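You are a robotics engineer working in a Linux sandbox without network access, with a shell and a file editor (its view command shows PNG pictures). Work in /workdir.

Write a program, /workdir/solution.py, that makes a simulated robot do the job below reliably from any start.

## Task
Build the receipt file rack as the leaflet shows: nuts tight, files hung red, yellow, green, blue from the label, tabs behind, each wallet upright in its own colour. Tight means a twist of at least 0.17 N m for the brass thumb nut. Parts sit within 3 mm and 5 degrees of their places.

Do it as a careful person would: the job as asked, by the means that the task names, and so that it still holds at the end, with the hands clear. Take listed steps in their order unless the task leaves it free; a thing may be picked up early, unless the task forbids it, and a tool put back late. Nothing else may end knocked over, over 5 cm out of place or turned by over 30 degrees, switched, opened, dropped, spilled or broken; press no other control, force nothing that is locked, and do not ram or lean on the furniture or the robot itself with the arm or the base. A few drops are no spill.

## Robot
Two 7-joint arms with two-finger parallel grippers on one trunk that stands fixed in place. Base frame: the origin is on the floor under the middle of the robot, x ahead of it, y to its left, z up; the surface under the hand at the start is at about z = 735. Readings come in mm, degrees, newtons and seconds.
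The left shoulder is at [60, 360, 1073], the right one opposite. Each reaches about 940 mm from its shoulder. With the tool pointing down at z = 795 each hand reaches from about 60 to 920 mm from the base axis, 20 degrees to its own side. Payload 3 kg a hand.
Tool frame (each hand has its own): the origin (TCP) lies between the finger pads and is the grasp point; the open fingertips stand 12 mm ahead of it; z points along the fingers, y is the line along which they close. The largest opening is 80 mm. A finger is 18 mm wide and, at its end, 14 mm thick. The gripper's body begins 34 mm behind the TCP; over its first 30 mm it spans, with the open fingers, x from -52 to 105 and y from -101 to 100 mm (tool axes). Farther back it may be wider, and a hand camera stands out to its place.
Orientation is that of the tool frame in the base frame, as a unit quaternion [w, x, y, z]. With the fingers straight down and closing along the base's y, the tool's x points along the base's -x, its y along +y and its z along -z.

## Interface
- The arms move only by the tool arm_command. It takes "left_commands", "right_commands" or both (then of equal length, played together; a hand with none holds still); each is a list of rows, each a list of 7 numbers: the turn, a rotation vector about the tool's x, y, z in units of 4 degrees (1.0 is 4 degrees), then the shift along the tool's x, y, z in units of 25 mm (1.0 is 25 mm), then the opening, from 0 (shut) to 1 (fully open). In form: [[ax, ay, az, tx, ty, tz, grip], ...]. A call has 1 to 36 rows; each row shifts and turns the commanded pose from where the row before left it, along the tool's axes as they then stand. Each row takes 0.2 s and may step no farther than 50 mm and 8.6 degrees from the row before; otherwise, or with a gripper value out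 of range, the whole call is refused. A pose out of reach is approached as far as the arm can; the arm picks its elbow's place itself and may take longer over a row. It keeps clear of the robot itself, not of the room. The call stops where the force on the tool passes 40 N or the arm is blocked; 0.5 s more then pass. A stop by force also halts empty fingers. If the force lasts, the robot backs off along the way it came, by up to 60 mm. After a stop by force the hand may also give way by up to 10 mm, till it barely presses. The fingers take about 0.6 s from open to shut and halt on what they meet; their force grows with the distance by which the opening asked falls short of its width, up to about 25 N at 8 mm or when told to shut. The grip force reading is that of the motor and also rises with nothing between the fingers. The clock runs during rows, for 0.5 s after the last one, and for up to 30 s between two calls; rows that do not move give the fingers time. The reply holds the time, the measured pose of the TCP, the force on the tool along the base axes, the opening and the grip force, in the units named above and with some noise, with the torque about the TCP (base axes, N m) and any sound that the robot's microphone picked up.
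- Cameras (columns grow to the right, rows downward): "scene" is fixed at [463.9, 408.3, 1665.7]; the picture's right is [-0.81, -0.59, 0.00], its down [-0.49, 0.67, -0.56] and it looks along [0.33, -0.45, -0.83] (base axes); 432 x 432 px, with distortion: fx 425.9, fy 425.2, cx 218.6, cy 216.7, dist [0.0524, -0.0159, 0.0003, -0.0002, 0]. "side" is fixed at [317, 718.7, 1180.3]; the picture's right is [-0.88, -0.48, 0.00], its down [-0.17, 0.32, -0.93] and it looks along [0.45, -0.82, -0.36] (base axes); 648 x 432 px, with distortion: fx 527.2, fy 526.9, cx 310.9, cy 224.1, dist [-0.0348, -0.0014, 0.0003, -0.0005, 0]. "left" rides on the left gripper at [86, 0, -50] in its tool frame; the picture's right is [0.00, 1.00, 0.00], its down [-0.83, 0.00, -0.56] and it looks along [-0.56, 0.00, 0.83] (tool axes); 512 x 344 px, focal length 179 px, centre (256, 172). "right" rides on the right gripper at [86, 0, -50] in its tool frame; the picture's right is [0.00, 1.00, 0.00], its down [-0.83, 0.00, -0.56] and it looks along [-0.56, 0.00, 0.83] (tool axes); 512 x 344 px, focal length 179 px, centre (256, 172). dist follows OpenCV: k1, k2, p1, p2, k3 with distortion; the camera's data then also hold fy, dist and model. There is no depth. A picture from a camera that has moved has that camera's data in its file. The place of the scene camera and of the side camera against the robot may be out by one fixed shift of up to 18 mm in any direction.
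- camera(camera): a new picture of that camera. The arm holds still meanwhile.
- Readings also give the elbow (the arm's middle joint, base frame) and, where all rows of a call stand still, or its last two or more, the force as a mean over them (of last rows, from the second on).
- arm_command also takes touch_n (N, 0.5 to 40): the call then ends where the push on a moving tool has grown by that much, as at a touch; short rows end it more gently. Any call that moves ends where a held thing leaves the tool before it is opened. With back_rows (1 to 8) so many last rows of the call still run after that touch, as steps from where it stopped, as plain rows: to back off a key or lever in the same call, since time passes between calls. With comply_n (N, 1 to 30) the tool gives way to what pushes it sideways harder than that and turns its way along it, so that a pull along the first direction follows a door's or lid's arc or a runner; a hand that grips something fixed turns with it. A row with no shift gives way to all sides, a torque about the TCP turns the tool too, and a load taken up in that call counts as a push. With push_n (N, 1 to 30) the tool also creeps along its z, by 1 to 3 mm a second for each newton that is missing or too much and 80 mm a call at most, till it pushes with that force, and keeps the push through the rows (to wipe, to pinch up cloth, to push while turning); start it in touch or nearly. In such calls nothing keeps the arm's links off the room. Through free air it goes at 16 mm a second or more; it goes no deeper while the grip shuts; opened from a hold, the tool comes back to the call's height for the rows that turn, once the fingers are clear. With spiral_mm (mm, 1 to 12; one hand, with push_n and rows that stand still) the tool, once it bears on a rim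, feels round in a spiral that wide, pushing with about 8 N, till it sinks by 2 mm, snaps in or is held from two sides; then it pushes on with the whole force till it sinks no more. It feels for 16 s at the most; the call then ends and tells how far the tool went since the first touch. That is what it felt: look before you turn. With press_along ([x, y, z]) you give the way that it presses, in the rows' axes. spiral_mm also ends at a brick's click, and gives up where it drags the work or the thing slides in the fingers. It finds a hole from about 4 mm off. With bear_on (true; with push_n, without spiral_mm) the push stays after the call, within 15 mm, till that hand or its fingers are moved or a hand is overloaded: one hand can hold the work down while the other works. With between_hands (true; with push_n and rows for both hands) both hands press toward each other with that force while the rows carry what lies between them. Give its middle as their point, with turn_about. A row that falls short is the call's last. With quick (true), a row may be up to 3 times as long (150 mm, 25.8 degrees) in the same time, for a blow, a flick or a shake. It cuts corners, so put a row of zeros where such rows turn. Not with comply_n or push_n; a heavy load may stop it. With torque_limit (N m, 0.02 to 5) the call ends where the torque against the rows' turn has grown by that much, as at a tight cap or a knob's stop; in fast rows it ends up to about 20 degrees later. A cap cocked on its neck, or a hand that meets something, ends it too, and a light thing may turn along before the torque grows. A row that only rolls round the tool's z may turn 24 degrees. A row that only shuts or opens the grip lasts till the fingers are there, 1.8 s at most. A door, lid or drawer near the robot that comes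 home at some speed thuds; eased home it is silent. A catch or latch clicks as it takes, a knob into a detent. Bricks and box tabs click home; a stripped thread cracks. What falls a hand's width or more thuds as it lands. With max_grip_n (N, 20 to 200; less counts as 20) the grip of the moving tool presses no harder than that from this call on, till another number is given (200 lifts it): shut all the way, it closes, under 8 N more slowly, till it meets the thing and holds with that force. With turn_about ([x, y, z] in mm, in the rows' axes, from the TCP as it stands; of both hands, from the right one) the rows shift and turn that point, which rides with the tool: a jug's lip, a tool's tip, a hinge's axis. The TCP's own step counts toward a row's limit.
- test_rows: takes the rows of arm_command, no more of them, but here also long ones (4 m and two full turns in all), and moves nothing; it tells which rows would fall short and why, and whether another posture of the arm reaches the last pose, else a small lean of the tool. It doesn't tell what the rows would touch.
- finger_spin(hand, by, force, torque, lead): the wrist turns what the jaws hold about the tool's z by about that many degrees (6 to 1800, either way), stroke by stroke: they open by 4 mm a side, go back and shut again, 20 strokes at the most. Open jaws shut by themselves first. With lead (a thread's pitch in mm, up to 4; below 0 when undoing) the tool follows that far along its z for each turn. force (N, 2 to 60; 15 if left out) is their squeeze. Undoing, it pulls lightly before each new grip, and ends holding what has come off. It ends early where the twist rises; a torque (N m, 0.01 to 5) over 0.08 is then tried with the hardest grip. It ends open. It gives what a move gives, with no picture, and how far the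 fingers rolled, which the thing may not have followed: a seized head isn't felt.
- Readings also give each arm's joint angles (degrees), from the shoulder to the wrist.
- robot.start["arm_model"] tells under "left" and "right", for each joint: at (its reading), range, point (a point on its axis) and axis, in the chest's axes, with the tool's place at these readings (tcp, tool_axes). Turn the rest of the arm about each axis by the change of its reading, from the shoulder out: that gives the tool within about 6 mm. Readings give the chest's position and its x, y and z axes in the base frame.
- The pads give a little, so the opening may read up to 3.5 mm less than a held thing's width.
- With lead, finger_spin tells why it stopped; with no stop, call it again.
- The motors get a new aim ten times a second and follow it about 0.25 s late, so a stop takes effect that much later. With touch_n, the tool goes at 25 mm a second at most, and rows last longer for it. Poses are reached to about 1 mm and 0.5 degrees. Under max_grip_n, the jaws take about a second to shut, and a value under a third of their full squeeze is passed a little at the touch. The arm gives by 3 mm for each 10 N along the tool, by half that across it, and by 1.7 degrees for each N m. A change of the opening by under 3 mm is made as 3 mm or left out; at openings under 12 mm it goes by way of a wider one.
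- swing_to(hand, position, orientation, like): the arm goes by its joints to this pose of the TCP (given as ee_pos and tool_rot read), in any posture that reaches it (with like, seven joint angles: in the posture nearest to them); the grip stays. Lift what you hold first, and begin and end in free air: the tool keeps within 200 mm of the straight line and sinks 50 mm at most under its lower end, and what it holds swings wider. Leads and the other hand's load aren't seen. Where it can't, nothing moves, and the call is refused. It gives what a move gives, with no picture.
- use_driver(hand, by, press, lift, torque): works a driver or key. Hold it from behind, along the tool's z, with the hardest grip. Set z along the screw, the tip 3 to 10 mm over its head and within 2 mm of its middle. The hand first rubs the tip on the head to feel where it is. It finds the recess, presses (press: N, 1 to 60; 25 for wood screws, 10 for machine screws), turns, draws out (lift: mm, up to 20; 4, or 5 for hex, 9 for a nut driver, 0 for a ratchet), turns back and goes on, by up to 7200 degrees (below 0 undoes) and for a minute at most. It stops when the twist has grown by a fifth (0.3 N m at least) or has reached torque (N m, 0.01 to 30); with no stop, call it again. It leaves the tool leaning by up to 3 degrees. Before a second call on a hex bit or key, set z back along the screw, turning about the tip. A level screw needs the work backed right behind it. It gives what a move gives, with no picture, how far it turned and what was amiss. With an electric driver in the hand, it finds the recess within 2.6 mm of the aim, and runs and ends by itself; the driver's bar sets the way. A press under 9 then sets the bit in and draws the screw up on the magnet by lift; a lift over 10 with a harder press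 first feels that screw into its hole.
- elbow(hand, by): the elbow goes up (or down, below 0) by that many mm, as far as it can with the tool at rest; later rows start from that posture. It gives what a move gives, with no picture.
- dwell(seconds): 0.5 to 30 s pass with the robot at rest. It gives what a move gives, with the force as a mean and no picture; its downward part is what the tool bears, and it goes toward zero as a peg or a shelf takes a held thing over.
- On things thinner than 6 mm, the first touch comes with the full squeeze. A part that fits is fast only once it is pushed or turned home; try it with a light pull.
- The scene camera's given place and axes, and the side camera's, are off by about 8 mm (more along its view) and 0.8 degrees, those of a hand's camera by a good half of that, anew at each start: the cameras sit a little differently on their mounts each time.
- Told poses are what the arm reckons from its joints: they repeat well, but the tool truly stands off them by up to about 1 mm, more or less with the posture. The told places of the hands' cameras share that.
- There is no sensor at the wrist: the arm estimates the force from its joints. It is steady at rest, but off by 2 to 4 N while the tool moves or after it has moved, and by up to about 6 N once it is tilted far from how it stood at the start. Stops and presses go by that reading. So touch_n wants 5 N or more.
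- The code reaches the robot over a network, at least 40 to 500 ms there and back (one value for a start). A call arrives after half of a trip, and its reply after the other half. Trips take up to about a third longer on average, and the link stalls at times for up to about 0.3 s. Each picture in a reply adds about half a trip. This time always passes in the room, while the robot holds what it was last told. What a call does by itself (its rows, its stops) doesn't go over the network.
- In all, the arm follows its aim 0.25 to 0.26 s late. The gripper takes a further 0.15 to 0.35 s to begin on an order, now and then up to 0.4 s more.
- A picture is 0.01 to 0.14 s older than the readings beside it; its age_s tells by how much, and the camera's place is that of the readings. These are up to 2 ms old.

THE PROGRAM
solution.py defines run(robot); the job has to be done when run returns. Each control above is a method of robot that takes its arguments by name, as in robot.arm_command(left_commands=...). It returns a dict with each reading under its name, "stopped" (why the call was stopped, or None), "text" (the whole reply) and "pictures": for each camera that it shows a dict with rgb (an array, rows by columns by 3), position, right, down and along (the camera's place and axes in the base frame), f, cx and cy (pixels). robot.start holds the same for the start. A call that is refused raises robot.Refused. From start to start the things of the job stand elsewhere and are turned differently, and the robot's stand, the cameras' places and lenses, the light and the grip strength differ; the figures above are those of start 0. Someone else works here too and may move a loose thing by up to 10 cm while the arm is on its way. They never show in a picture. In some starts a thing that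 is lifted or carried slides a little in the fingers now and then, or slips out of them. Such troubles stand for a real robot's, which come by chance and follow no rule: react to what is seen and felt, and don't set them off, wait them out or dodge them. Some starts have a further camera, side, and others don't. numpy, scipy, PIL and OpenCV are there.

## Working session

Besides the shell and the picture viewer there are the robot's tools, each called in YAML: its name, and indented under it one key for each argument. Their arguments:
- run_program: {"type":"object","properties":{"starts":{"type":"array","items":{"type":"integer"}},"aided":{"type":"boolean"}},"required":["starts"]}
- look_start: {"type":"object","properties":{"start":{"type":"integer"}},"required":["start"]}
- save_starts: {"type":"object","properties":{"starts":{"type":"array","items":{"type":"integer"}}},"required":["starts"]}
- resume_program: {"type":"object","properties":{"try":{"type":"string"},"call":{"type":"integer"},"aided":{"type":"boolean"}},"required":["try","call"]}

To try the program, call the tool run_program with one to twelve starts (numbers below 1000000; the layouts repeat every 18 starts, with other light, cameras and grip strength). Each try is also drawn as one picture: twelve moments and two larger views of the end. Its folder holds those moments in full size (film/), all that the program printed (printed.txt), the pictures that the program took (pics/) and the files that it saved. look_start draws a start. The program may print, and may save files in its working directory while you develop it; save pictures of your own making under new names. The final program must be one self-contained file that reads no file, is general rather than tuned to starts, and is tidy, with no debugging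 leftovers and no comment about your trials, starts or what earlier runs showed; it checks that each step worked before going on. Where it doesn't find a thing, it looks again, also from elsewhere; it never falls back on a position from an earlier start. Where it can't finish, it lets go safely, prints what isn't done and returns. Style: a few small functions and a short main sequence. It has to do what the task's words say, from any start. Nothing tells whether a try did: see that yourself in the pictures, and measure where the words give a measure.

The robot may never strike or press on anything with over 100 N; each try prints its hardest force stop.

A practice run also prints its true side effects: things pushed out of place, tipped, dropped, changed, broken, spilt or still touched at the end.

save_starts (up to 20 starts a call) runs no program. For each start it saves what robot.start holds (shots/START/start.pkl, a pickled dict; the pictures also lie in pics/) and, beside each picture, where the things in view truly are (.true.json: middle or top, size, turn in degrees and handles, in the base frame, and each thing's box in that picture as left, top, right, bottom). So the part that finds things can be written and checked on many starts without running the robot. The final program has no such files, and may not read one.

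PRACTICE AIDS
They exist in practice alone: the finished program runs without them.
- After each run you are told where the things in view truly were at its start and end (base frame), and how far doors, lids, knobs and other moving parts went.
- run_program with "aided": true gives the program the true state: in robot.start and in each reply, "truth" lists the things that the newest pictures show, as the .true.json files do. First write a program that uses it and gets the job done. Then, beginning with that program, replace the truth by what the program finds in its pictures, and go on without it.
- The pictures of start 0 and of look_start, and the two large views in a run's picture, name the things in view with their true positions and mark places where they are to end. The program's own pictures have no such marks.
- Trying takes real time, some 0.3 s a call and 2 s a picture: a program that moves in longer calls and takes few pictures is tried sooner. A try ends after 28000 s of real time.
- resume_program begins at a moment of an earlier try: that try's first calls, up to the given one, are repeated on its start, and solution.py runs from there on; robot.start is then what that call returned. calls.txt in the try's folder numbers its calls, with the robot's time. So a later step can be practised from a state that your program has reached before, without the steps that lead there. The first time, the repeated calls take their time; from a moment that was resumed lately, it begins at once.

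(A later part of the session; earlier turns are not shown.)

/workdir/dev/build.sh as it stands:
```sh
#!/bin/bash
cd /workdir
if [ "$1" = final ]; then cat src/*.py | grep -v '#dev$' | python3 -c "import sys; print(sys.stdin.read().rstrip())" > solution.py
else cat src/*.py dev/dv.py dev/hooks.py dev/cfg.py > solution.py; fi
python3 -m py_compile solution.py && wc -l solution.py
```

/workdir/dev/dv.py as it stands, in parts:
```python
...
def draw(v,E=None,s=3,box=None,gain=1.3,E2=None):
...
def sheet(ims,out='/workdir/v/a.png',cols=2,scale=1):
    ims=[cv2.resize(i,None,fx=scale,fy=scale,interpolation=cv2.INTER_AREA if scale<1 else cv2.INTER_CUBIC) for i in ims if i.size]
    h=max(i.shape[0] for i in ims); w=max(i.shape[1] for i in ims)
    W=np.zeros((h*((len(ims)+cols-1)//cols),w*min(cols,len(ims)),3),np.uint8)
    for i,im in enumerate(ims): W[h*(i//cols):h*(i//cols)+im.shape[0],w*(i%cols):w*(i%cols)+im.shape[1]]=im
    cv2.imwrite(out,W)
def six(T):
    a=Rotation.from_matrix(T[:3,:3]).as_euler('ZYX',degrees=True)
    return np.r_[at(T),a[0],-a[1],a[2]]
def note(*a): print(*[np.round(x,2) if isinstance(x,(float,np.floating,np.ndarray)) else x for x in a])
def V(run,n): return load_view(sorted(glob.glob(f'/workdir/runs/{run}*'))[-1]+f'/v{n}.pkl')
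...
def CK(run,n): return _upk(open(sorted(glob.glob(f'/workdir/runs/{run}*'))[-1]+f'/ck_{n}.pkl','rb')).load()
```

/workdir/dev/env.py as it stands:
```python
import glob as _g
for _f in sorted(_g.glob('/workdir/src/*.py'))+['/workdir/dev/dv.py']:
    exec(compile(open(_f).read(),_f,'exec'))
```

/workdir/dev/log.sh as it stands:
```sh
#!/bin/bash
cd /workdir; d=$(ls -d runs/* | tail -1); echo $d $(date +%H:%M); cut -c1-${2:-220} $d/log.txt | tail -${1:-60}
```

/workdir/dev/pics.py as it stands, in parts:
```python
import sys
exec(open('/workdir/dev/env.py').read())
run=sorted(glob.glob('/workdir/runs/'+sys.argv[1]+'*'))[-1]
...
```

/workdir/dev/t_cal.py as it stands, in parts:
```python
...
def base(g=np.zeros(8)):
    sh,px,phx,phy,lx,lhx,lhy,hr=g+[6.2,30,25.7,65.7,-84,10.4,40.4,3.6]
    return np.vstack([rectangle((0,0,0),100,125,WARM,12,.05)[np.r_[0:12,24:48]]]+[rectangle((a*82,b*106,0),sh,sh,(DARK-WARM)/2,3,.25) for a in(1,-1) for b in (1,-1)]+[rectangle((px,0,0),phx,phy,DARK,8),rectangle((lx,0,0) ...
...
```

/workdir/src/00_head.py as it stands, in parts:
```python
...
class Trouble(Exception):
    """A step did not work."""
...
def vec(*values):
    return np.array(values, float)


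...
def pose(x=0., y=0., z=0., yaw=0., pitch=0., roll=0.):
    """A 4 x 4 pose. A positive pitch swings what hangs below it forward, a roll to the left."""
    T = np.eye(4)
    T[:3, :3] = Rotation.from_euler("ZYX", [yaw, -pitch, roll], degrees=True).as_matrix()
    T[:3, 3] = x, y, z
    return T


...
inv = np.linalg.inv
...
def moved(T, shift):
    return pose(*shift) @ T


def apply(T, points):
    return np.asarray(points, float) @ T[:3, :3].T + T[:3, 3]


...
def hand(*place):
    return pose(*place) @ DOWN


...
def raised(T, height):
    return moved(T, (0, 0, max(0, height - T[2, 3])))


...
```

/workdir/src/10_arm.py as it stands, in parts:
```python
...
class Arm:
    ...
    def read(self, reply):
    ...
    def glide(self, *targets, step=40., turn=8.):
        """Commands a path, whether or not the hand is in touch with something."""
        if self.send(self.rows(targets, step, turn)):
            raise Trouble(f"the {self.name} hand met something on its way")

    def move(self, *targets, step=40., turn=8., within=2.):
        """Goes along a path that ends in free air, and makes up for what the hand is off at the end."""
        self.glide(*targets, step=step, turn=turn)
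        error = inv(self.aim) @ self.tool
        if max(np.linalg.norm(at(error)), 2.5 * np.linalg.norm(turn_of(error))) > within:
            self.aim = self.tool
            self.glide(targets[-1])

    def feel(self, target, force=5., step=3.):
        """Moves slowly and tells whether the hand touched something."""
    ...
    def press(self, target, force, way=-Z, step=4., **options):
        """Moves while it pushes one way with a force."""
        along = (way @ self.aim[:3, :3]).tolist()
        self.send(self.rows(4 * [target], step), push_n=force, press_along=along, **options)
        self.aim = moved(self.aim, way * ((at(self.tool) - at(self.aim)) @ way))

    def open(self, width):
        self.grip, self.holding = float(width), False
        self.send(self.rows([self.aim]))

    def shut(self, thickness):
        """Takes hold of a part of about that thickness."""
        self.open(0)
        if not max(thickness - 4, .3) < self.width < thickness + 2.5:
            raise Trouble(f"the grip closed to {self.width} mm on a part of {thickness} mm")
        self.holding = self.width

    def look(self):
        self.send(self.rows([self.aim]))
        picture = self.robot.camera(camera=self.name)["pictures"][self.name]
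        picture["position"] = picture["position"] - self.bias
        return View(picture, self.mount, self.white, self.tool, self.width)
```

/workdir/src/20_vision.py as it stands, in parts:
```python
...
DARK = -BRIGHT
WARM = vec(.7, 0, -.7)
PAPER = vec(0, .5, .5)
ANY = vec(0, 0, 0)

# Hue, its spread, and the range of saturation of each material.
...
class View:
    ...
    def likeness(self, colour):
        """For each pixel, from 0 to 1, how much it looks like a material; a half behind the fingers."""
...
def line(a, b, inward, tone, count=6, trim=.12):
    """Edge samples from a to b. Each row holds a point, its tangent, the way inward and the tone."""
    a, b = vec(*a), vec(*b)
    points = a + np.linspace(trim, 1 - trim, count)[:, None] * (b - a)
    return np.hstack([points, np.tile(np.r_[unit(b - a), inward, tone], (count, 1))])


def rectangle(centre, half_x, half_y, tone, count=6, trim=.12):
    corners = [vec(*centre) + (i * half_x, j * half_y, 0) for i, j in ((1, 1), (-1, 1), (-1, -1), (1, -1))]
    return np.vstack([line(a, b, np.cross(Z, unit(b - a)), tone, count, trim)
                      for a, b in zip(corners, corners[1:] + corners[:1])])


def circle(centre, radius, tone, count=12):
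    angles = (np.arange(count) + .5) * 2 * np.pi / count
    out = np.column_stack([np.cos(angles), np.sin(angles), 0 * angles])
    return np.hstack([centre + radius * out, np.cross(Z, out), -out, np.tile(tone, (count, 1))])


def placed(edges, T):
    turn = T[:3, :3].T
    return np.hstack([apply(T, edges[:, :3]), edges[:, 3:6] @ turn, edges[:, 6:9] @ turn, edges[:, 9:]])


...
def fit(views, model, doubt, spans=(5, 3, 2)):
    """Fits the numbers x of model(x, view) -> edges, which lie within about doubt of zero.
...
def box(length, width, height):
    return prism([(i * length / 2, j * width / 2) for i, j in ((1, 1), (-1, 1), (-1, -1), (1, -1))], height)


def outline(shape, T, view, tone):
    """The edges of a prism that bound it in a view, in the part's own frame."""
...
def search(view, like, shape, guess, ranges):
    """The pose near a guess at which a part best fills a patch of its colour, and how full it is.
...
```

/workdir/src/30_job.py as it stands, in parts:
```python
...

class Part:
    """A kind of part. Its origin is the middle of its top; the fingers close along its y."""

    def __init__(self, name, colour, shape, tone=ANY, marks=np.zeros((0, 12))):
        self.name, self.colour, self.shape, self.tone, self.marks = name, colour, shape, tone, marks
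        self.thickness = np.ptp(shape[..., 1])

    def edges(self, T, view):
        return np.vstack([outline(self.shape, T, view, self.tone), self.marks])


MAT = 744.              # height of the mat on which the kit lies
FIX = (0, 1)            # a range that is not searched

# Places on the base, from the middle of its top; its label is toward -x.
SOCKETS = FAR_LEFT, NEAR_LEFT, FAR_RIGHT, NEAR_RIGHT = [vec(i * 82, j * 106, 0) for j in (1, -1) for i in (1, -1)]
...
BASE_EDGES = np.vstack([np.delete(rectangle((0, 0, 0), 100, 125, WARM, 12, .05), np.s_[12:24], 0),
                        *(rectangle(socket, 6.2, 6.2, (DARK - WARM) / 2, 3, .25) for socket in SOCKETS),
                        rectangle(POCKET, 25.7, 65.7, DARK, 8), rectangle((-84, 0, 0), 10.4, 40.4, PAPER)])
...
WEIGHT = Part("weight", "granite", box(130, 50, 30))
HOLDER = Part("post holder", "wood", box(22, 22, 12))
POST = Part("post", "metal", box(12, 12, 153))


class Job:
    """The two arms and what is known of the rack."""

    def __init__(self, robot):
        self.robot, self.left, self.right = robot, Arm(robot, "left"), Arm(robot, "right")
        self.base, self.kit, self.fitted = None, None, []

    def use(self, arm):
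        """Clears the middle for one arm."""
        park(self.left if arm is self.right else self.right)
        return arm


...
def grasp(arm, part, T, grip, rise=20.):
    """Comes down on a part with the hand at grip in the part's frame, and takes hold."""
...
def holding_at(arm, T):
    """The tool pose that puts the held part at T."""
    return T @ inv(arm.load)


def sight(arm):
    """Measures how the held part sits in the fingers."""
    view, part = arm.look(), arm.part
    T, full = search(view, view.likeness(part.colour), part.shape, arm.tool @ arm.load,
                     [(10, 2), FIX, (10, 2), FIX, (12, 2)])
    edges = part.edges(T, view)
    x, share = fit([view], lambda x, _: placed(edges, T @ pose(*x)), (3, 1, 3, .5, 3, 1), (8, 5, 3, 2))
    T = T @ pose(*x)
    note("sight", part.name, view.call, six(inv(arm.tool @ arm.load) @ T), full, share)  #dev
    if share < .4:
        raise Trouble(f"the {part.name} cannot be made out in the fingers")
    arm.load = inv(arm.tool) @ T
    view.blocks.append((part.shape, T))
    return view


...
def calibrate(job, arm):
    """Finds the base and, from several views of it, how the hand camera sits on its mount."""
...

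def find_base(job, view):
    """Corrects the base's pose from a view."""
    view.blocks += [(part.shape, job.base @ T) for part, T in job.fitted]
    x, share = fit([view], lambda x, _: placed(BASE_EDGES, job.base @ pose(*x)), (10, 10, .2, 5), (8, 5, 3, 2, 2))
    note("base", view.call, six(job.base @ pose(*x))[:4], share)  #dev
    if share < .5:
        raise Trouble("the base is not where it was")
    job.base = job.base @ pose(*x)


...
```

```bash
cd /workdir; dev/log.sh 50 300; awk '$2=="r"' runs/014*/elbow.txt | sed -n '18,45p'
```

```text
runs/014_start3 21:14
[7] locate base 7 [801.25  12.38 766.    -0.06] 0.89 0.81
[22] calibrate [-0.81 -0.04 -2.13 -0.34 -0.24 -0.17 -0.58  1.12  0.23  0.16] 0.99
[23] == checkpoint 0 call 23 t 27.6
[42] calibrate [-3.54 -1.07 -1.11  0.18 -0.74 -0.25 -0.55  0.97  0.11 -0.07] 1.0
[43] == checkpoint 1 call 43 t 56.8
[46]   l 7 touch_n=5.0 at [824.7   14.2  771.67] err [0.02 0.65 0.67] [-0.2 -0.1 -0.1] f [ 1.6 -0.8  0.4] w 79.9 
[47]   l 15 touch_n=20 at [783.6   13.2  773.07] err [ 1.92 -0.35  2.07] [-0.3 -0.4 -0.3] f [ 7.6 -1.5  1.8] w 79.9 
[50] base 50 [772.63  13.35 765.97   0.07] 1.0
[51] == checkpoint 2 call 51 t 74.3
[55] base 55 [772.54  12.91 765.91   0.02] 1.0
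[59] locate weight 59 [ 673.51 -371.78  774.     72.42] 0.97 0.99
[63] locate weight 63 [ 673.16 -371.46  774.     72.6 ] 1.0 0.97
[65]   r 6 touch_n=5.0 at [ 672.95 -370.16  787.69] err [-0.21  1.3   3.76] [-0.3  0.1 -0. ] f [-1.6  0.6  0.3] w 0.0 row 6 (right hand): TOUCH; the commanded pose now lies on th
[66]   r 4 push_n=18 at [ 672.95 -370.16  787.59] err [-0.21  1.3  -0.1 ] [-0.2 -0.1 -0. ] f [-8.5  0.4 18.1] w 0.0 
[67]   r 19 push_n=18 at [ 613.45 -370.16  787.79] err [3.09 1.3  0.2 ] [-0.2 -0.5 -0.1] f [ 3.5  1.8 17.1] w 0.0 
[73] locate weight 73 [ 615.36 -370.78  774.     75.41] 0.93 0.99
[75]   r 4 touch_n=6 at [ 613.05 -379.36  772.29] err [-0.29 -0.84  0.29] [-0.1 -0.  -0.5] f [-1.6  1.4  1.2] w 79.7 
[82] sight weight 82 [ 0.88 -0.69  1.07  0.32 -0.33 -0.07] 0.96 0.82
[84]   r 3 touch_n=5.0 at [799.55   5.64 795.09] err [-0.17 -0.24  0.31] [0.3 0.1 0.1] f [-1.2  0.7 -3.6] w 49.9 
[86]   r 10 touch_n=8 at [801.05   2.74 784.19] err [ 1.2  -0.63  1.06] [ 0.4 -0.2 -0.1] f [ 2.   1.4 -2.8] w 49.9 
[91]   r 6 touch_n=5.0 at [797.75  13.54 794.09] err [0.21 0.62 3.82] [ 0.   0.2 -0.2] f [-0.2  0.4  0.5] w 0.0 row 6 (right hand): TOUCH; the commanded pose now lies on th
[91] weight high -0.18
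[93] == checkpoint 3 call 93 t 145.5
[104] == checkpoint hover call 104 t 160.1
[105]   r 15 touch_n=5 at [691.05 118.54 905.09] err [ 0.55 -0.34  9.18] [-0.2 -0.2 -0.1] f [-1.1  0.  -0.6] w 11.5 row 9 (right hand): TOUCH; the commanded pose now lies on th
[106]   r 1  at [691.05 118.54 905.19] err [ 0.55 -0.34  0.1 ] [-0.2 -0.2 -0.1] f [-1.1  0.  -0.6] w 11.5 
[108]   r 4 push_n=10 spiral_mm=3 at [690.65 119.74 890.29] err [  0.15   0.86 -14.8 ] [-0.6 -0.4  0.2] f [-1.4  0.3  0.7] w 11.5 row 4 (right hand): it sank and bears again, or is held from
[108]    TEXT the right tool went since the first touch: [-0.6, 0.9, -14.6]
[109]   r 1  at [690.75 119.64 890.29] err [ 0.1 -0.1  0. ] [ 0.1 -0.  -0.1] f [-1.5  0.3  0. ] w 11.5 
[111]   r 4 push_n=20 at [691.05 120.14 890.09] err [ 0.4  0.4 -0.2] [ 0.  -0.1 -0.1] f [-3.5 -2.1 19.4] w 11.5 
[112]   r 1  at [690.75 119.94 890.19] err [0.1 0.2 0.1] [ 0.  -0.  -0.1] f [-1.   0.3 -0.7] w 29.5 
[113]   r 1  at [690.85 119.94 890.29] err [0.2 0.2 0.2] [ 0.  -0.  -0.1] f [-1.   0.3 -0.8] w 29.5 
[115]   r 1  at [690.85 119.94 890.29] err [0.2 0.2 0.2] [ 0.  -0.  -0.1] f [-1.   0.3 -0.8] w 29.5 
[115] == checkpoint end call 115 t 174.5
53 r [702.  15. 896.   0.  10.  -0.] elbow [ 309. -247. 1252.] j [ 20.  42.  14.  86. -20.  46.  43.]
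54 r [702.  15. 896.   0.  10.  -0.] elbow [ 309. -247. 1252.] j [ 20.  42.  14.  86. -20.  46.  43.]
56 r [560. -86. 999.   0.   0.  -0.] elbow [ 178. -312. 1374.] j [  9.   9.  20. 119.  -4.  53.  32.]
57 r [ 561. -316. 1000.    0.    0.   -0.] elbow [ 127. -352. 1393.] j [ -3.  -3.   8. 133.   0.  50.   5.]
58 r [ 561. -316. 1000.    0.    0.   -0.] elbow [ 127. -352. 1393.] j [ -3.  -3.   8. 133.   0.  50.   5.]
60 r [ 654. -371.  904.    0.   15.   -0.] elbow [ 230. -372. 1352.] j [ -6.  17.   5. 129.  -3.  20.   1.]
61 r [ 654. -371.  904.    0.   15.   -0.] elbow [ 230. -371. 1352.] j [ -6.  17.   5. 129.  -4.  20.   2.]
62 r [ 654. -371.  904.    0.   15.   -0.] elbow [ 230. -371. 1352.] j [ -6.  17.   5. 129.  -4.  20.   2.]
64 r [ 673. -370.  802.    0.   15.   -0.] elbow [ 300. -373. 1295.] j [ -4.  33.   2. 123.  -6.  10.   4.]
65 r [ 673. -370.  788.    0.   15.   -0.] elbow [ 307. -372. 1286.] j [ -4.  35.   2. 122.  -6.   8.   4.]
66 r [ 673. -370.  788.    0.   15.   -0.] elbow [ 308. -373. 1285.] j [ -4.  35.   2. 122.  -6.   8.   4.]
67 r [ 613. -370.  788.   -0.   16.   -0.] elbow [ 286. -371. 1309.] j [ -3.  29.   1. 134.  -6.   1.   4.]
68 r [ 610. -371.  899.    0.   15.    0.] elbow [ 205. -371. 1365.] j [ -8.  12.   7. 138.  -3.  16.   1.]
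69 r [ 612. -378.  853.   73.   22.    0.] elbow [ 240. -438. 1334.] j [-36.  24.  31. 129.  21.  28. -99.]
70 r [ 612. -380.  862.   72.   22.    0.] elbow [ 234. -435. 1339.] j [-36.  22.  31. 129.  22.  29. -99.]
71 r [ 613. -380.  862.   72.   22.    0.] elbow [ 234. -435. 1339.] j [-36.  22.  31. 129.  22.  29. -99.]
72 r [ 613. -380.  862.   72.   22.    0.] elbow [ 234. -435. 1339.] j [-36.  22.  31. 129.  22.  29. -99.]
74 r [ 614. -378.  792.   75.   22.   -0.] elbow [ 274. -457. 1299.] j [ -34.   33.   28.  127.   18.   22. -102.]
75 r [ 613. -379.  772.   75.   22.   -0.] elbow [ 285. -462. 1287.] j [ -34.   36.   28.  126.   18.   20. -102.]
76 r [ 613. -379.  772.   75.   22.   -0.] elbow [ 285. -462. 1287.] j [ -33.   36.   28.  126.   18.   20. -102.]
77 r [ 614. -379.  821.   75.   22.   -0.] elbow [ 258. -450. 1317.] j [ -35.   28.   30.  128.   19.   26. -101.]
78 r [599.  32. 818.  90.  22.   0.] elbow [ 310. -275. 1265.] j [ 11.  40.  24. 109.   9.  23. -70.]
79 r [803.   4. 807.  94.  24.  -9.] elbow [ 370. -268. 1121.] j [ 11.  68.  21.  59.   4.  39. -77.]
80 r [800.   6. 807.  94.  25.  -9.] elbow [ 369. -268. 1124.] j [ 11.  67.  21.  60.   4.  38. -77.]
81 r [800.   7. 807.  94.  25.  -9.] elbow [ 369. -268. 1124.] j [ 11.  67.  21.  60.   4.  38. -77.]
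83 r [800.   6. 804.  93.  25.  -9.] elbow [ 370. -270. 1122.] j [ 11.  68.  21.  60.   4.  38. -78.]
84 r [800.   6. 795.  93.  25.  -9.] elbow [ 371. -269. 1116.] j [ 11.  69.  21.  60.   4.  38. -78.]
85 r [798.   3. 793.  93.  22.  -9.] elbow [ 369. -264. 1120.] j [ 12.  68.  19.  61.   2.  38. -75.]
```

```bash
cd /workdir; cat > dev/t.py <<'E'
exec(open('/workdir/dev/env.py').read())
B=CK('014','hover')['job']['base']
ims=[]
G=hand(0,0,-13,0,28)
for n in (99,103,107,114):
    v=V('014',n)
    T=v.tool@inv(G)
    E=POST.edges(T,v)
    x,q=fit([v],lambda x,_:placed(E,T@pose(*x)),(3,1,3,.5,3,1),(3,2,2))
    T2=T@pose(*x)
    v.blocks=[(POST.shape,T2)]
    y,q2=fit([v],lambda x,_:placed(BASE_EDGES,B@pose(*x)),(3,3,.2,1),(3,2,2))
    note(n,x,q,'base',y,q2,'foot',apply(inv(B@pose(*y))@T2,(0,0,-153))-NEAR_LEFT)
    v.blocks=[]
    im=draw(v,placed(E,T2),4,E2=placed(BASE_EDGES,B@pose(*y)))
    ims.append(im[120:1300,860:1240])
sheet(ims,cols=4,scale=.85)
E
python3 dev/t.py
```

```text
Traceback (most recent call last):
  File "/workdir/dev/t.py", line 6, in <module>
    v=V('014',n)
  File "/workdir/dev/dv.py", line 32, in V
    def V(run,n): return load_view(sorted(glob.glob(f'/workdir/runs/{run}*'))[-1]+f'/v{n}.pkl')
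                         ~~~~~~~~~^^^^^^^^^^^^^^^^^^^^^^^^^^^^^^^^^^^^^^^^^^^^^^^^^^^^^^^^^^^^^
  File "/workdir/dev/dv.py", line 5, in load_view
    d=pickle.load(open(f,'rb'))
                  ~~~~^^^^^^^^
FileNotFoundError: [Errno 2] No such file or directory: '/workdir/runs/014_start3/v99.pkl'
```

View /workdir/v/a.png

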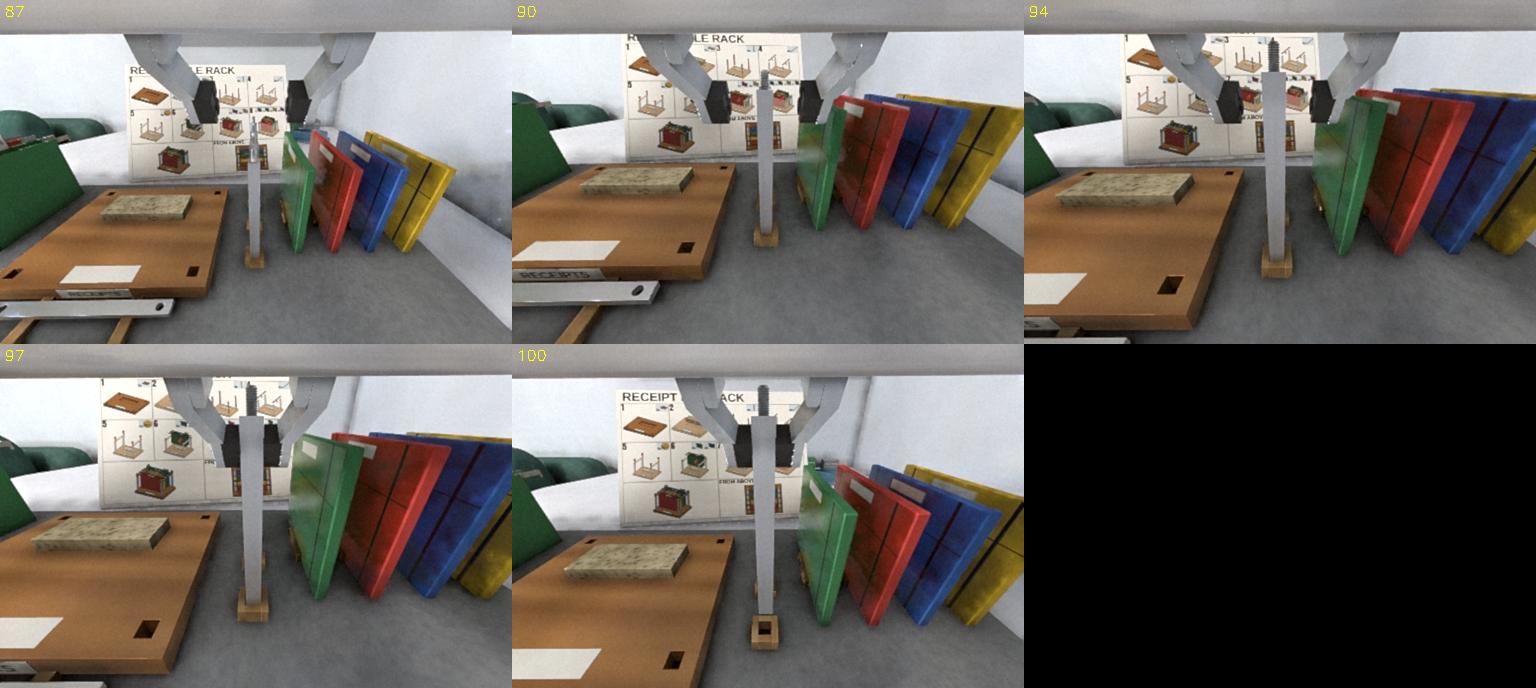

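```bash
cd /workdir; ls runs/014*/v1??.pkl runs/014*/v9?.pkl; N=$(ls runs/014*/v9?.pkl runs/014*/v100.pkl 2>/dev/null| sed 's/.*v\([0-9]*\).pkl/\1/' | sort -n | tail -1); sed -i "s/(99,103,107,114)/($N,103,107,114)/" dev/t.py; python3 dev/t.py
```

```text
runs/014_start3/v100.pkl
runs/014_start3/v103.pkl
runs/014_start3/v107.pkl
runs/014_start3/v110.pkl
runs/014_start3/v114.pkl
100 [-0.85  0.4  -1.21 -0.01  0.64 -0.05] 0.91 base [-0.15 -0.46  0.08 -0.04] 0.8 foot [  31.55 -287.15   21.6 ]
103 [-1.46  0.04 -1.28  0.01  0.84  0.04] 0.91 base [ 0.28 -0.83 -0.02  0.14] 0.76 foot [1.99 1.01 3.43]
107 [-1.27  0.31  0.68 -0.    0.38  0.17] 0.91 base [ 0.08 -0.77 -0.05  0.06] 0.75 foot [0.92 0.74 0.02]
114 [-1.04 -1.86  0.36  0.06 -0.94  0.5 ] 0.84 base [ 0.27 -0.92  0.05  0.06] 0.84 foot [ -2.42   0.06 -15.3 ]ls: cannot access 'runs/014*/v9?.pkl': No such file or directory
```

View /workdir/v/a.png

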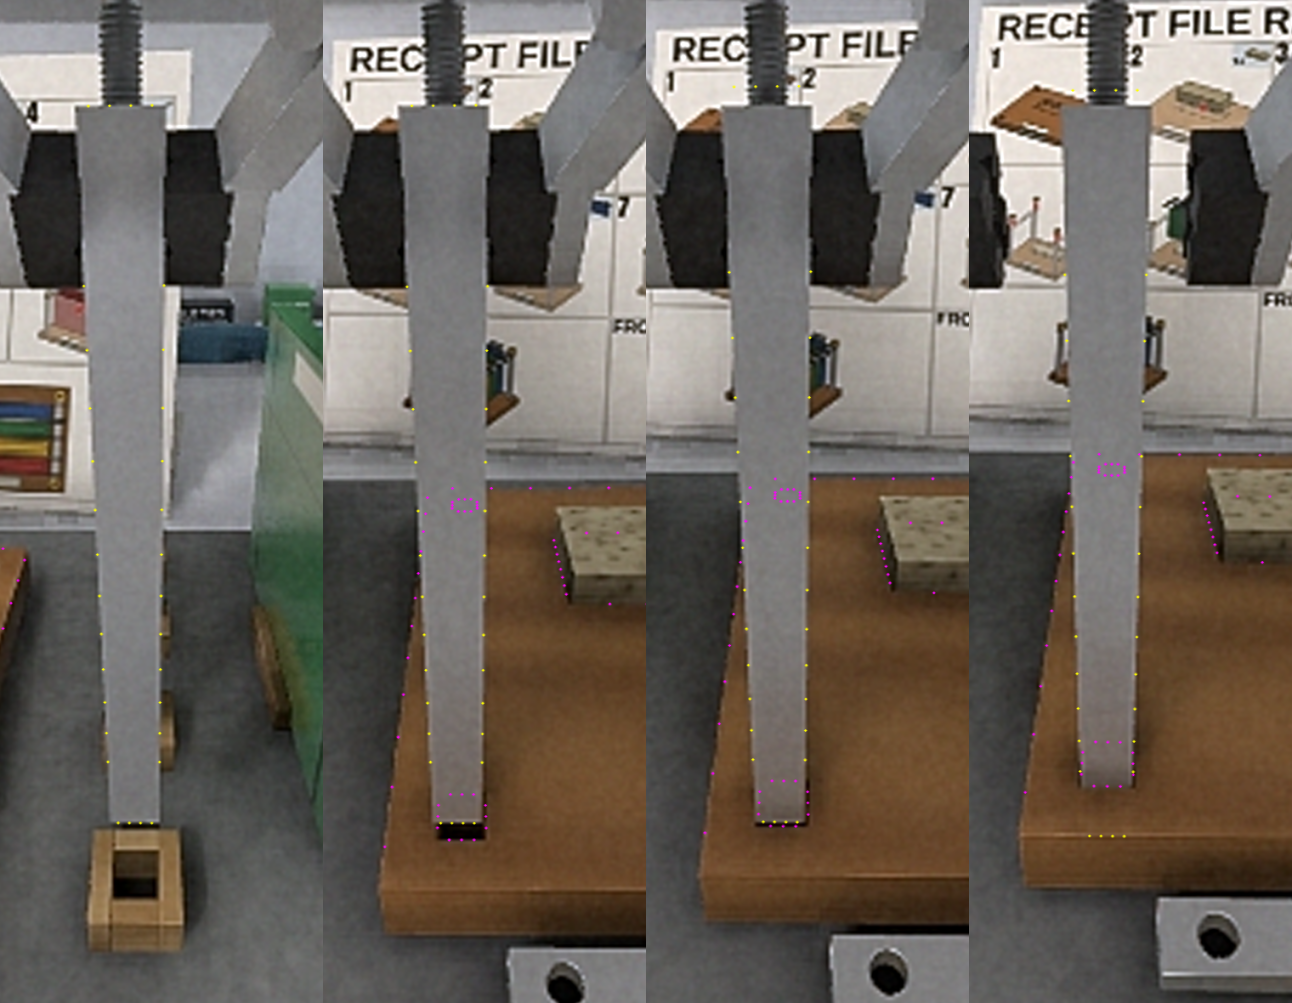

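```bash
cd /workdir; python3 - <<'E'
p='/workdir/src/30_job.py'; s=open(p).read()
s=s.replace('box(12, 12, 153))','box(12, 12, 152))\nRAIL = Part("rail", "metal", box(188, 14, 6),\n            marks=np.vstack([circle((x, 0, 0), 3.6, DARK) for x in (-82, 82)]))')
s=s.replace('''    T, full = search(view, view.likeness(part.colour), part.shape, arm.tool @ arm.load,
                     [(10, 2), FIX, (10, 2), FIX, (12, 2)])
''','''    T, full = arm.tool @ arm.load, 0
    if part.colour != "metal":
        T, full = search(view, view.likeness(part.colour), part.shape, T, [(10, 2), FIX, (10, 2), FIX, (12, 2)])
''')
s=s.replace('''def find_base(job, view):
    """Corrects the base's pose from a view."""''','''def find_base(job, view, doubt=10.):
    """Corrects the base's pose from a view."""''')
s=s.replace('''    x, share = fit([view], lambda x, _: placed(BASE_EDGES, job.base @ pose(*x)), (10, 10, .2, 5), (8, 5, 3, 2, 2))''','''    x, share = fit([view], lambda x, _: placed(BASE_EDGES, job.base @ pose(*x)),
                   (doubt, doubt, .05, doubt / 2), (min(8, 2 * doubt), 4, 3, 2, 2))''')
open(p,'w').write(s)
E
cat > src/50_posts.py <<'E'
# ---------------------------------------------------------------- posts

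POST_GRIP = hand(0, 0, -11, 0, 28)
POST_TOP = 136.         # of a fitted post's square part, above the base


def take_post(arm, T, sunk):
    """Takes the post that stands about at T with its lowest part hidden, and lifts it clear."""
    arm.grip = 40.
    arm.move(raised(arm.aim, 950), raised(moved(T @ POST_GRIP, (-35, 0, 0)), 950), within=9)
    arm.move(moved(T @ POST_GRIP, (-35, 0, 10)), within=9)
    view = arm.look()
    edges = outline(box(12, 12, 152 - sunk), T, view, ANY)
    x, share = fit([view], lambda x, _: placed(edges, T @ pose(x[0], x[1], 0, 0, x[2], x[3])),
                   (4, 4, .4, .4), (6, 4, 3, 2))
    note("post", view.call, x, share)  #dev
    if share < .5:
        raise Trouble("no post stands where one was expected")
    T = T @ pose(x[0], x[1])
    arm.move(T @ POST_GRIP, within=1.2)
    arm.shut(POST.thickness)
    arm.part, arm.load = POST, inv(POST_GRIP)
    arm.glide(moved(arm.aim, (0, 0, 18)), step=5)
    arm.glide(raised(arm.aim, 930))


def plant_post(job, arm, socket):
    def above(height):
        return holding_at(arm, job.base @ pose(*socket + (0, 0, 152 + height)))

    arm.move(above(24), above(8), within=9)
    for _ in range(3):
        find_base(job, sight(arm), 2)
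        arm.move(above(3), within=1)
        if arm.feel(above(-14), 5, 2):
            arm.press(arm.aim, 10, spiral_mm=3)
        arm.press(arm.aim, 15)
        rest = arm.tool[2, 3] - above(-16)[2, 3]
        note("post rest", rest)  #dev
        if abs(rest) < 2.5:
            arm.open(34)
            arm.glide(moved(arm.aim, (-10, 0, 55)))
            return
        arm.move(above(8))
    raise Trouble("a post does not go into its socket")


def set_post(job, index, socket):
    """The far left socket is out of the right arm's reach, so its post goes by way of the near one."""
    arm = job.use(job.right)
    take_post(arm, job.kit @ pose(55 * index - 80, -182, POST_TOP - 6), 12)
    plant_post(job, arm, NEAR_LEFT if socket is FAR_LEFT else socket)
    if socket is FAR_LEFT:
        arm = job.use(job.left)
        take_post(arm, job.base @ pose(*NEAR_LEFT + (0, 0, POST_TOP)), 16)
        plant_post(job, arm, socket)
    job.fitted.append((POST, pose(*socket + (0, 0, POST_TOP))))


E
cat > src/90_main.py <<'E'
# ---------------------------------------------------------------- the job

def steps():
    return [("cal l", lambda job: calibrate(job, job.left)),
            ("cal r", lambda job: calibrate(job, job.right)),
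            ("draw", draw_base),
            ("weight", set_weight),
            *((f"post {i + 1}", lambda job, i=i, socket=socket: set_post(job, i, socket))
              for i, socket in enumerate((FAR_LEFT, NEAR_LEFT, NEAR_RIGHT, FAR_RIGHT)))]


def attempt(job, name, step):
    step(job)
E
cat > dev/cfg.py <<'E'
RESUME='014_start3/ck_3'; FIRST='post 1'
def experiment(job):
    global VERBOSE
    A=job.right
    S=job.base@pose(0,-106,142)
    A.grip=30.
    A.move(raised(A.aim,960),S@hand(0,0,22)); A.look()
    A.move(S@hand(-60,0,40,0,25)); A.look()
    A.move(S@hand(-60,60,60,0,15)); A.look()
    R=job.kit@pose(-190,0,-8,90)
    A.move(R@hand(0,0,210)); A.move(R@hand(0,0,110)); A.look()
    A.move(R@hand(0,0,40)); A.look()
    grasp(A,RAIL,R,hand(0,0,3))
    A.look()
    A.glide(raised(A.aim,960))
    A.move(holding_at(A,moved(S,(0,0,40))),holding_at(A,moved(S,(0,0,18))))
    A.look()
E
dev/build.sh dev
```

```text
869 solution.py
```

resume_program:
  try: "014_start3"
  call: 93
  aided: true

```text
start 3: the program ran to its end; ended at 266 s after 56 calls; force stops 0; side effects: fr post0 is still touched; picture: runs/015_start3/film.png
truly, at the start (base frame, mm): granite weight middle [672.0, -371.0, 759.0], turned -108.0 degrees; square post middle [720.0, -168.0, 826.0], turned -90.0 degrees; square post middle [775.0, -168.0, 826.0], turned -90.0 degrees; square post middle [830.0, -168.0, 826.0], turned -90.0 degrees; square post middle [885.0, -168.0, 826.0], turned -90.0 degrees; file rail middle [610.0, 14.0, 755.0], turned -90.0 degrees; file rail middle [657.0, 14.0, 755.0], turned -90.0 degrees; red receipt file middle [795.0, 287.0, 817.0], turned 0.0 degrees; red paper wallet middle [810.0, -283.0, 812.0], turned 0.0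 degrees; yellow receipt file middle [795.0, 419.0, 817.0], turned 0.0 degrees; yellow paper wallet middle [810.0, -387.0, 812.0], turned 0.0 degrees; green receipt file middle [795.0, 221.0, 817.0], turned 0.0 degrees; green paper wallet middle [810.0, -231.0, 812.0], turned 0.0 degrees; blue receipt file middle [795.0, 353.0, 817.0], turned 0.0 degrees; blue paper wallet middle [810.0, -335.0, 812.0], turned 0.0 degrees; brass thumb nut middle [630.0, 379.0, 751.0], turned -90.0 degrees
truly, at the end (base frame, mm): granite weight middle [802.0, 12.0, 765.0], turned -90.0 degrees; square post middle [855.0, 118.0, 854.0], turned -90.0 degrees; square post middle [775.0, -168.0, 826.0], turned -90.0 degrees; square post middle [830.0, -168.0, 826.0], turned -90.0 degrees; square post middle [885.0, -168.0, 826.0], turned -90.0 degrees; file rail middle [610.0, 14.0, 755.0], turned -90.0 degrees; file rail middle [657.0, 14.0, 755.0], turned -90.0 degrees; red receipt file middle [795.0, 287.0, 817.0], turned 0.0 degrees; red paper wallet middle [810.0, -283.0, 812.0], turned 0.0 degrees; yellow receipt file middle [795.0, 419.0, 817.0], turned 0.0 degrees; yellow paper wallet middle [810.0, -387.0, 812.0], turned 0.0 degrees; green receipt file middle [795.0, 221.0, 817.0], turned 0.0 degrees; green paper wallet middle [810.0, -231.0, 812.0], turned 0.0 degrees; blue receipt file middle [795.0, 353.0, 817.0], turned 0.0 degrees; blue paper wallet middle [810.0, -335.0, 812.0], turned 0.0 degrees; brass thumb nut middle [630.0, 379.0, 751.0], turned -90.0 degrees
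FAILED Trouble('a post does not go into its socket')
```

```bash
cd /workdir; dev/log.sh 70 190; ls runs/015*/v*.pkl | tail -7
```

```text
runs/015_start3 21:21
[97] post 97 [ 0.9  -0.1   0.1   0.06] 0.68
[105] sight post 105 [-2.91  0.28 -0.39  0.01  0.37  0.04] 0 0.94
[105] base 105 [772.52  12.24 765.9    0.04] 1.0
[108]   r 9 touch_n=5 at [694.25 117.94 892.89] err [ 0.97  0.04 -0.39] [-0.2 -0.  -0.2] f [ 0.   2.1 -0.5] w 11.5 
[109]   r 4 push_n=15 at [694.55 118.64 890.89] err [ 1.27  0.74 -2.39] [-0.3 -0.  -0. ] f [-1.8 -0.5 14.7] w 11.5 
[109] post rest -0.39
[116] post 116 [ 0.14  0.27  0.03 -0.07] 0.92
[124] sight post 124 [ 0.12  0.2   1.26  0.01 -2.11 -0.12] 0 0.97
[124] base 124 [773.18  12.28 765.91   0.01] 0.96
[126]   l 9 touch_n=5 at [856.   118.1  906.07] err [ 0.51 -0.02 14.41] [ 0.2 -0.3 -0.2] f [ 3.1  0.1 -0.2] w 11.5 row 4 (left hand): TOUCH; the commanded pose now lies on the
[127]   l 4 push_n=10 spiral_mm=3 at [853.5  116.9  905.57] err [-1.99 -1.22 -0.5 ] [ 0.1 -0.7 -0.8] f [4.6 0.1 5.6] w 11.5 
[127]    TEXT the left tool went since the first touch: [-2.5, -1.1, -0.4]
[128]   l 4 push_n=15 at [853.4  116.9  905.47] err [-2.09 -1.22 -0.1 ] [ 0.2 -0.7 -0.2] f [ 1.   0.7 14.4] w 11.5 
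[128] post rest 15.81
[132] sight post 132 [ 0.18 -0.42 -0.15  0.01 -0.8   0.02] 0 0.97
[132] base 132 [772.98  12.13 765.91   0.04] 0.95
[135]   l 9 touch_n=5 at [855.5  118.2  905.77] err [ 0.28 -0.22 13.95] [-0.1  0.2  0.3] f [ 2.7 -0.4  1.2] w 11.5 row 4 (left hand): TOUCH; the commanded pose now lies on the
[136]   l 4 push_n=10 spiral_mm=3 at [852.5  117.5  905.27] err [-2.72 -0.92 -0.5 ] [-0.5 -0.7 -0.7] f [5.2 0.9 7.8] w 11.5 
[136]    TEXT the left tool went since the first touch: [-3.0, -0.8, -0.4]
[137]   l 4 push_n=15 at [852.9  116.8  905.37] err [-2.32 -1.62  0.1 ] [-0.1 -0.4 -0.4] f [ 1.2  1.4 14.2] w 11.5 
[137] post rest 15.55
[141] sight post 141 [-0.16  0.19  0.29  0.   -0.32  0.3 ] 0 0.97
[141] base 141 [773.14  12.33 765.91   0.17] 1.0
[144]   l 9 touch_n=5 at [855.3  118.5  905.67] err [-0.07 -0.05 14.14] [-0.1  0.3  0. ] f [ 2.4  0.3 -1. ] w 11.5 row 5 (left hand): TOUCH; the commanded pose now lies on the
[145]   l 4 push_n=10 spiral_mm=3 at [855.3  116.   905.07] err [-0.07 -2.55 -0.6 ] [ 0.3 -0.8 -0.9] f [4.4 2.2 5.3] w 11.5 
[145]    TEXT the left tool went since the first touch: [0.2, -2.4, -0.3]
[146]   l 4 push_n=15 at [855.2  115.7  905.07] err [-0.17 -2.85  0.  ] [ 0.2 -0.7  0.1] f [ 2.1  2.2 14.6] w 11.5 
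[146] post rest 15.54
[148] Traceback (most recent call last):
  File "solution.py", line 848, in run
    attempt(job,*S[i]); save(job,str(i))
    ~~~~~~~^^^^^^^^^^^
  File "solution.py", line 754, in attempt
    step(job)
    ~~~~^^^^^
  File "solution.py", line 749, in <lambda>
    *((f"post {i + 1}", lambda job, i=i, socket=socket: set_post(job, i, socket))
                                                        ~~~~~~~~^^^^^^^^^^^^^^^^
  File "solution.py", line 738, in set_post
    plant_post(job, arm, socket)
    ~~~~~~~~~~^^^^^^^^^^^^^^^^^^
  File "solution.py", line 727, in plant_post
    raise Trouble("a post does not go into its socket")
<run_path>.Trouble: a post does not go into its socket

[148] FAILED Trouble('a post does not go into its socket')
[149] == checkpoint end call 149 t 265.7
runs/015_start3/v105.pkl
runs/015_start3/v116.pkl
runs/015_start3/v124.pkl
runs/015_start3/v132.pkl
runs/015_start3/v141.pkl
runs/015_start3/v97.pkl
```

```bash
cd /workdir; cat > dev/t.py <<'E'
exec(open('/workdir/dev/env.py').read())
B=CK('015','end')['job']['base']
ims=[]
for n in (105,124,132,141):
    v=V('015',n)
    T=v.tool@inv(POST_GRIP)
    E=POST.edges(T,v)
    x,q=fit([v],lambda x,_:placed(E,T@pose(*x)),(3,1,3,.5,3,1),(8,5,3,2,2))
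    T2=T@pose(*x)
    v.blocks=[(POST.shape,T2),(WEIGHT.shape,B@pose(30,0,14,90))]
    y,q2=fit([v],lambda x,_:placed(BASE_EDGES,B@pose(*x)),(3,3,.05,1),(3,2,2))
    note(n,x,q,'base',y,q2,'foot',apply(inv(B@pose(*y))@T2,(0,0,-152)),six(T2)[3:])
    v.blocks=[]
    im=draw(v,placed(E,T2),5,E2=placed(BASE_EDGES,B@pose(*y)))
    ims.append(im[200:1500,1090:1490])
sheet(ims,cols=4,scale=.8)
E
python3 dev/t.py
```

```text
105 [-2.5   0.32 -0.38  0.01  0.21  0.02] 0.97 base [-0.62 -0.09 -0.   -0.13] 1.0 foot [-82.64 107.2    7.39] [-0.11  0.45  0.05]
124 [ 0.09  0.22  1.25  0.01 -2.1  -0.14] 0.97 base [ 0.04 -0.05  0.01 -0.15] 0.96 foot [ 76.08 106.01   8.91] [-0.21 -2.22 -0.08]
132 [-0.21 -0.27  1.08  0.01 -2.7  -0.08] 0.97 base [-0.16 -0.17  0.   -0.12] 0.95 foot [ 78.73 107.62   4.75] [ 0.21 -1.15  0.22]
141 [-1.22  0.05  1.68 -0.   -0.11  0.13] 0.97 base [ 0.06  0.09  0.   -0.07] 1.0 foot [ 85.46 106.87   5.29] [-0.23  2.27  0.19]
```

View /workdir/v/a.png

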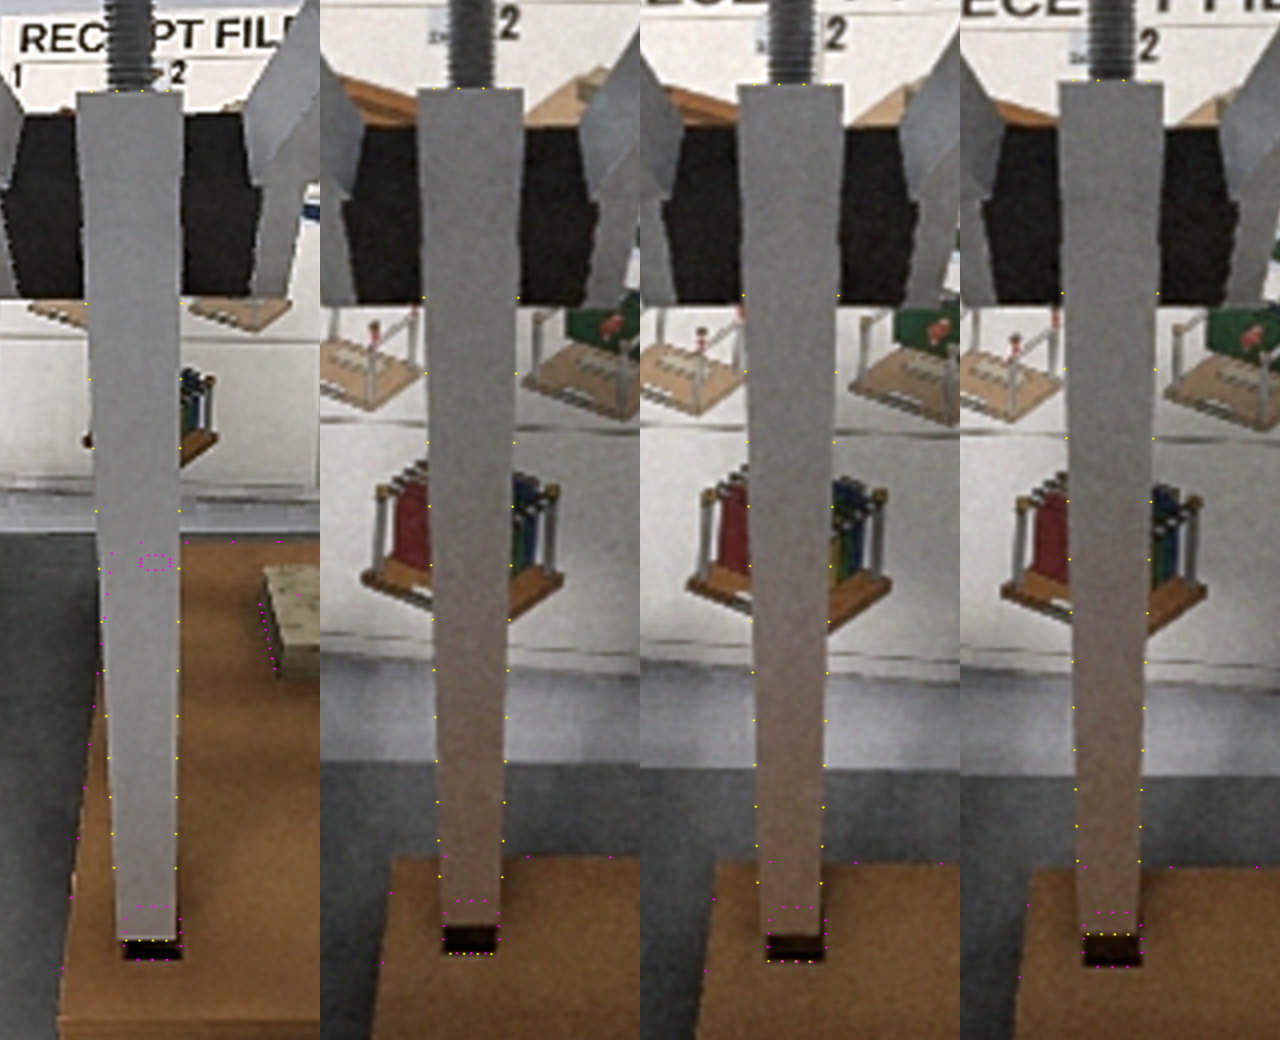

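```bash
cd /workdir; python3 - <<'E'
p='/workdir/src/20_vision.py'; s=open(p).read()
s=s.replace("PAPER = vec(0, .5, .5)\n","PAPER = vec(0, .5, .5)\nCOOL = vec(-.3, 0, 1)\n")
open(p,'w').write(s)
p='/workdir/src/30_job.py'; s=open(p).read()
a=s.index('class Part'); b=s.index('MAT =')
s=s[:a]+'''class Part:
    """A kind of part. Its origin is the middle of its top; the fingers close along its y.

    It is known in pictures by its colour and outline, or by the given edges.
    """

    def __init__(self, name, colour, shape, *marks):
        self.name, self.colour, self.shape, self.marks = name, colour, shape, marks
        self.thickness = np.ptp(shape[..., 1])

    def edges(self, T, view):
        return np.vstack(self.marks) if self.marks else outline(self.shape, T, view, ANY)


'''+s[b:]
a=s.index('HOLDER = '); b=s.index('class Job')
s=s[:a]+'''POST = Part("post", "metal", box(12, 12, 152),
            *(line((-6, y, 0), (-6, y, -140), (0, -y / 6, 0), ANY, 20, .01) for y in (-6, 6)),
            *(line((-6, y * 4, 0), (-6, y * 5, 0), -Z, ANY, 2) for y in (-1, 1)),
            line((-6, -4, -152), (-6, 4, -152), Z, COOL, 4))
RAIL = Part("rail", "metal", box(188, 14, 6), rectangle((0, 0, 0), 94, 7, ANY, 8),
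            *(circle((x, 0, 0), 3.6, DARK) for x in (-82, 82)))


'''+s[b:]
s=s.replace("(3, 1, 3, .5, 3, 1), (8, 5, 3, 2))","(2, 1, 3, .3, 3, 1), (10, 6, 3, 2))")
open(p,'w').write(s)
p='/workdir/src/50_posts.py'; s=open(p).read()
s=s.replace("edges = outline(box(12, 12, 152 - sunk), T, view, ANY)","edges = POST.edges(T, view)[:-4]")
s=s.replace("def take_post(arm, T, sunk)","def take_post(arm, T)").replace("POST_TOP - 6), 12)","POST_TOP - 6))").replace("POST_TOP)), 16)","POST_TOP)))")
s=s.replace("(4, 4, .4, .4)","(1.5, 4, .4, .4)")
open(p,'w').write(s)
E
sed -i 's/(8,5,3,2,2))/(10,6,3,2))/; s/(3,1,3,.5,3,1)/(2,1,3,.3,3,1)/' dev/t.py; python3 dev/t.py; dev/build.sh dev
```

```text
105 [-2.09  0.39 -0.38  0.    0.05 -0.02] 0.98 base [-0.62 -0.09 -0.   -0.13] 1.0 foot [-82.66 107.16   7.39] [-0.11  0.29  0.01]
124 [-0.87  0.28  1.44  0.    0.63 -0.11] 0.98 base [-0.01 -0.08  0.01 -0.12] 0.97 foot [ 82.47 106.11   9.  ] [-0.22  0.51 -0.05]
132 [-0.15 -0.2   1.28  0.   -0.57 -0.11] 1.0 base [-0.14  0.    0.   -0.13] 1.0 foot [ 84.38 107.47   4.95] [0.2  0.98 0.19]
141 [-0.37  0.05  1.58 -0.   -0.41  0.15] 1.0 base [ 0.06  0.09  0.   -0.07] 1.0 foot [ 85.51 106.92   5.2 ] [-0.23  1.97  0.21]
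875 solution.py
```

resume_program:
  try: "014_start3"
  call: 93
  aided: true

```text
start 3: the program ran to its end; ended at 309 s after 126 calls; force stops 0; side effects: fr rail0 is still touched; picture: runs/016_start3/film.png
truly, at the start (base frame, mm): granite weight middle [672.0, -371.0, 759.0], turned -108.0 degrees; square post middle [720.0, -168.0, 826.0], turned -90.0 degrees; square post middle [775.0, -168.0, 826.0], turned -90.0 degrees; square post middle [830.0, -168.0, 826.0], turned -90.0 degrees; square post middle [885.0, -168.0, 826.0], turned -90.0 degrees; file rail middle [610.0, 14.0, 755.0], turned -90.0 degrees; file rail middle [657.0, 14.0, 755.0], turned -90.0 degrees; red receipt file middle [795.0, 287.0, 817.0], turned 0.0 degrees; red paper wallet middle [810.0, -283.0, 812.0], turned 0.0 degrees; yellow receipt file middle [795.0, 419.0, 817.0], turned 0.0 degrees; yellow paper wallet middle [810.0, -387.0, 812.0], turned 0.0 degrees; green receipt file middle [795.0, 221.0, 817.0], turned 0.0 degrees; green paper wallet middle [810.0, -231.0, 812.0], turned 0.0 degrees; blue receipt file middle [795.0, 353.0, 817.0], turned 0.0 degrees; blue paper wallet middle [810.0, -335.0, 812.0], turned 0.0 degrees; brass thumb nut middle [630.0, 379.0, 751.0], turned -90.0 degrees
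truly, at the end (base frame, mm): granite weight middle [802.0, 13.0, 765.0], turned -90.0 degrees; square post middle [854.0, 119.0, 832.0], turned -90.0 degrees; square post middle [690.0, 119.0, 832.0], turned -90.0 degrees; square post middle [690.0, -93.0, 832.0], turned -90.0 degrees; file rail middle [770.0, -92.0, 922.0], turned 180.0 degrees; file rail middle [657.0, 14.0, 755.0], turned -90.0 degrees; red receipt file middle [795.0, 287.0, 817.0], turned 0.0 degrees; red paper wallet middle [810.0, -283.0, 812.0], turned 0.0 degrees; yellow receipt file middle [795.0, 419.0, 817.0], turned 0.0 degrees; yellow paper wallet middle [810.0, -387.0, 812.0], turned 0.0 degrees; green receipt file middle [795.0, 221.0, 817.0], turned 0.0 degrees; green paper wallet middle [810.0, -231.0, 812.0], turned 0.0 degrees; blue receipt file middle [795.0, 353.0, 817.0], turned 0.0 degrees; blue paper wallet middle [810.0, -335.0, 812.0], turned 0.0 degrees; brass thumb nut middle [630.0, 379.0, 751.0], turned -90.0 degrees; brass thumb nut middle [630.0, 321.0, 751.0], turned -90.0 degrees
```

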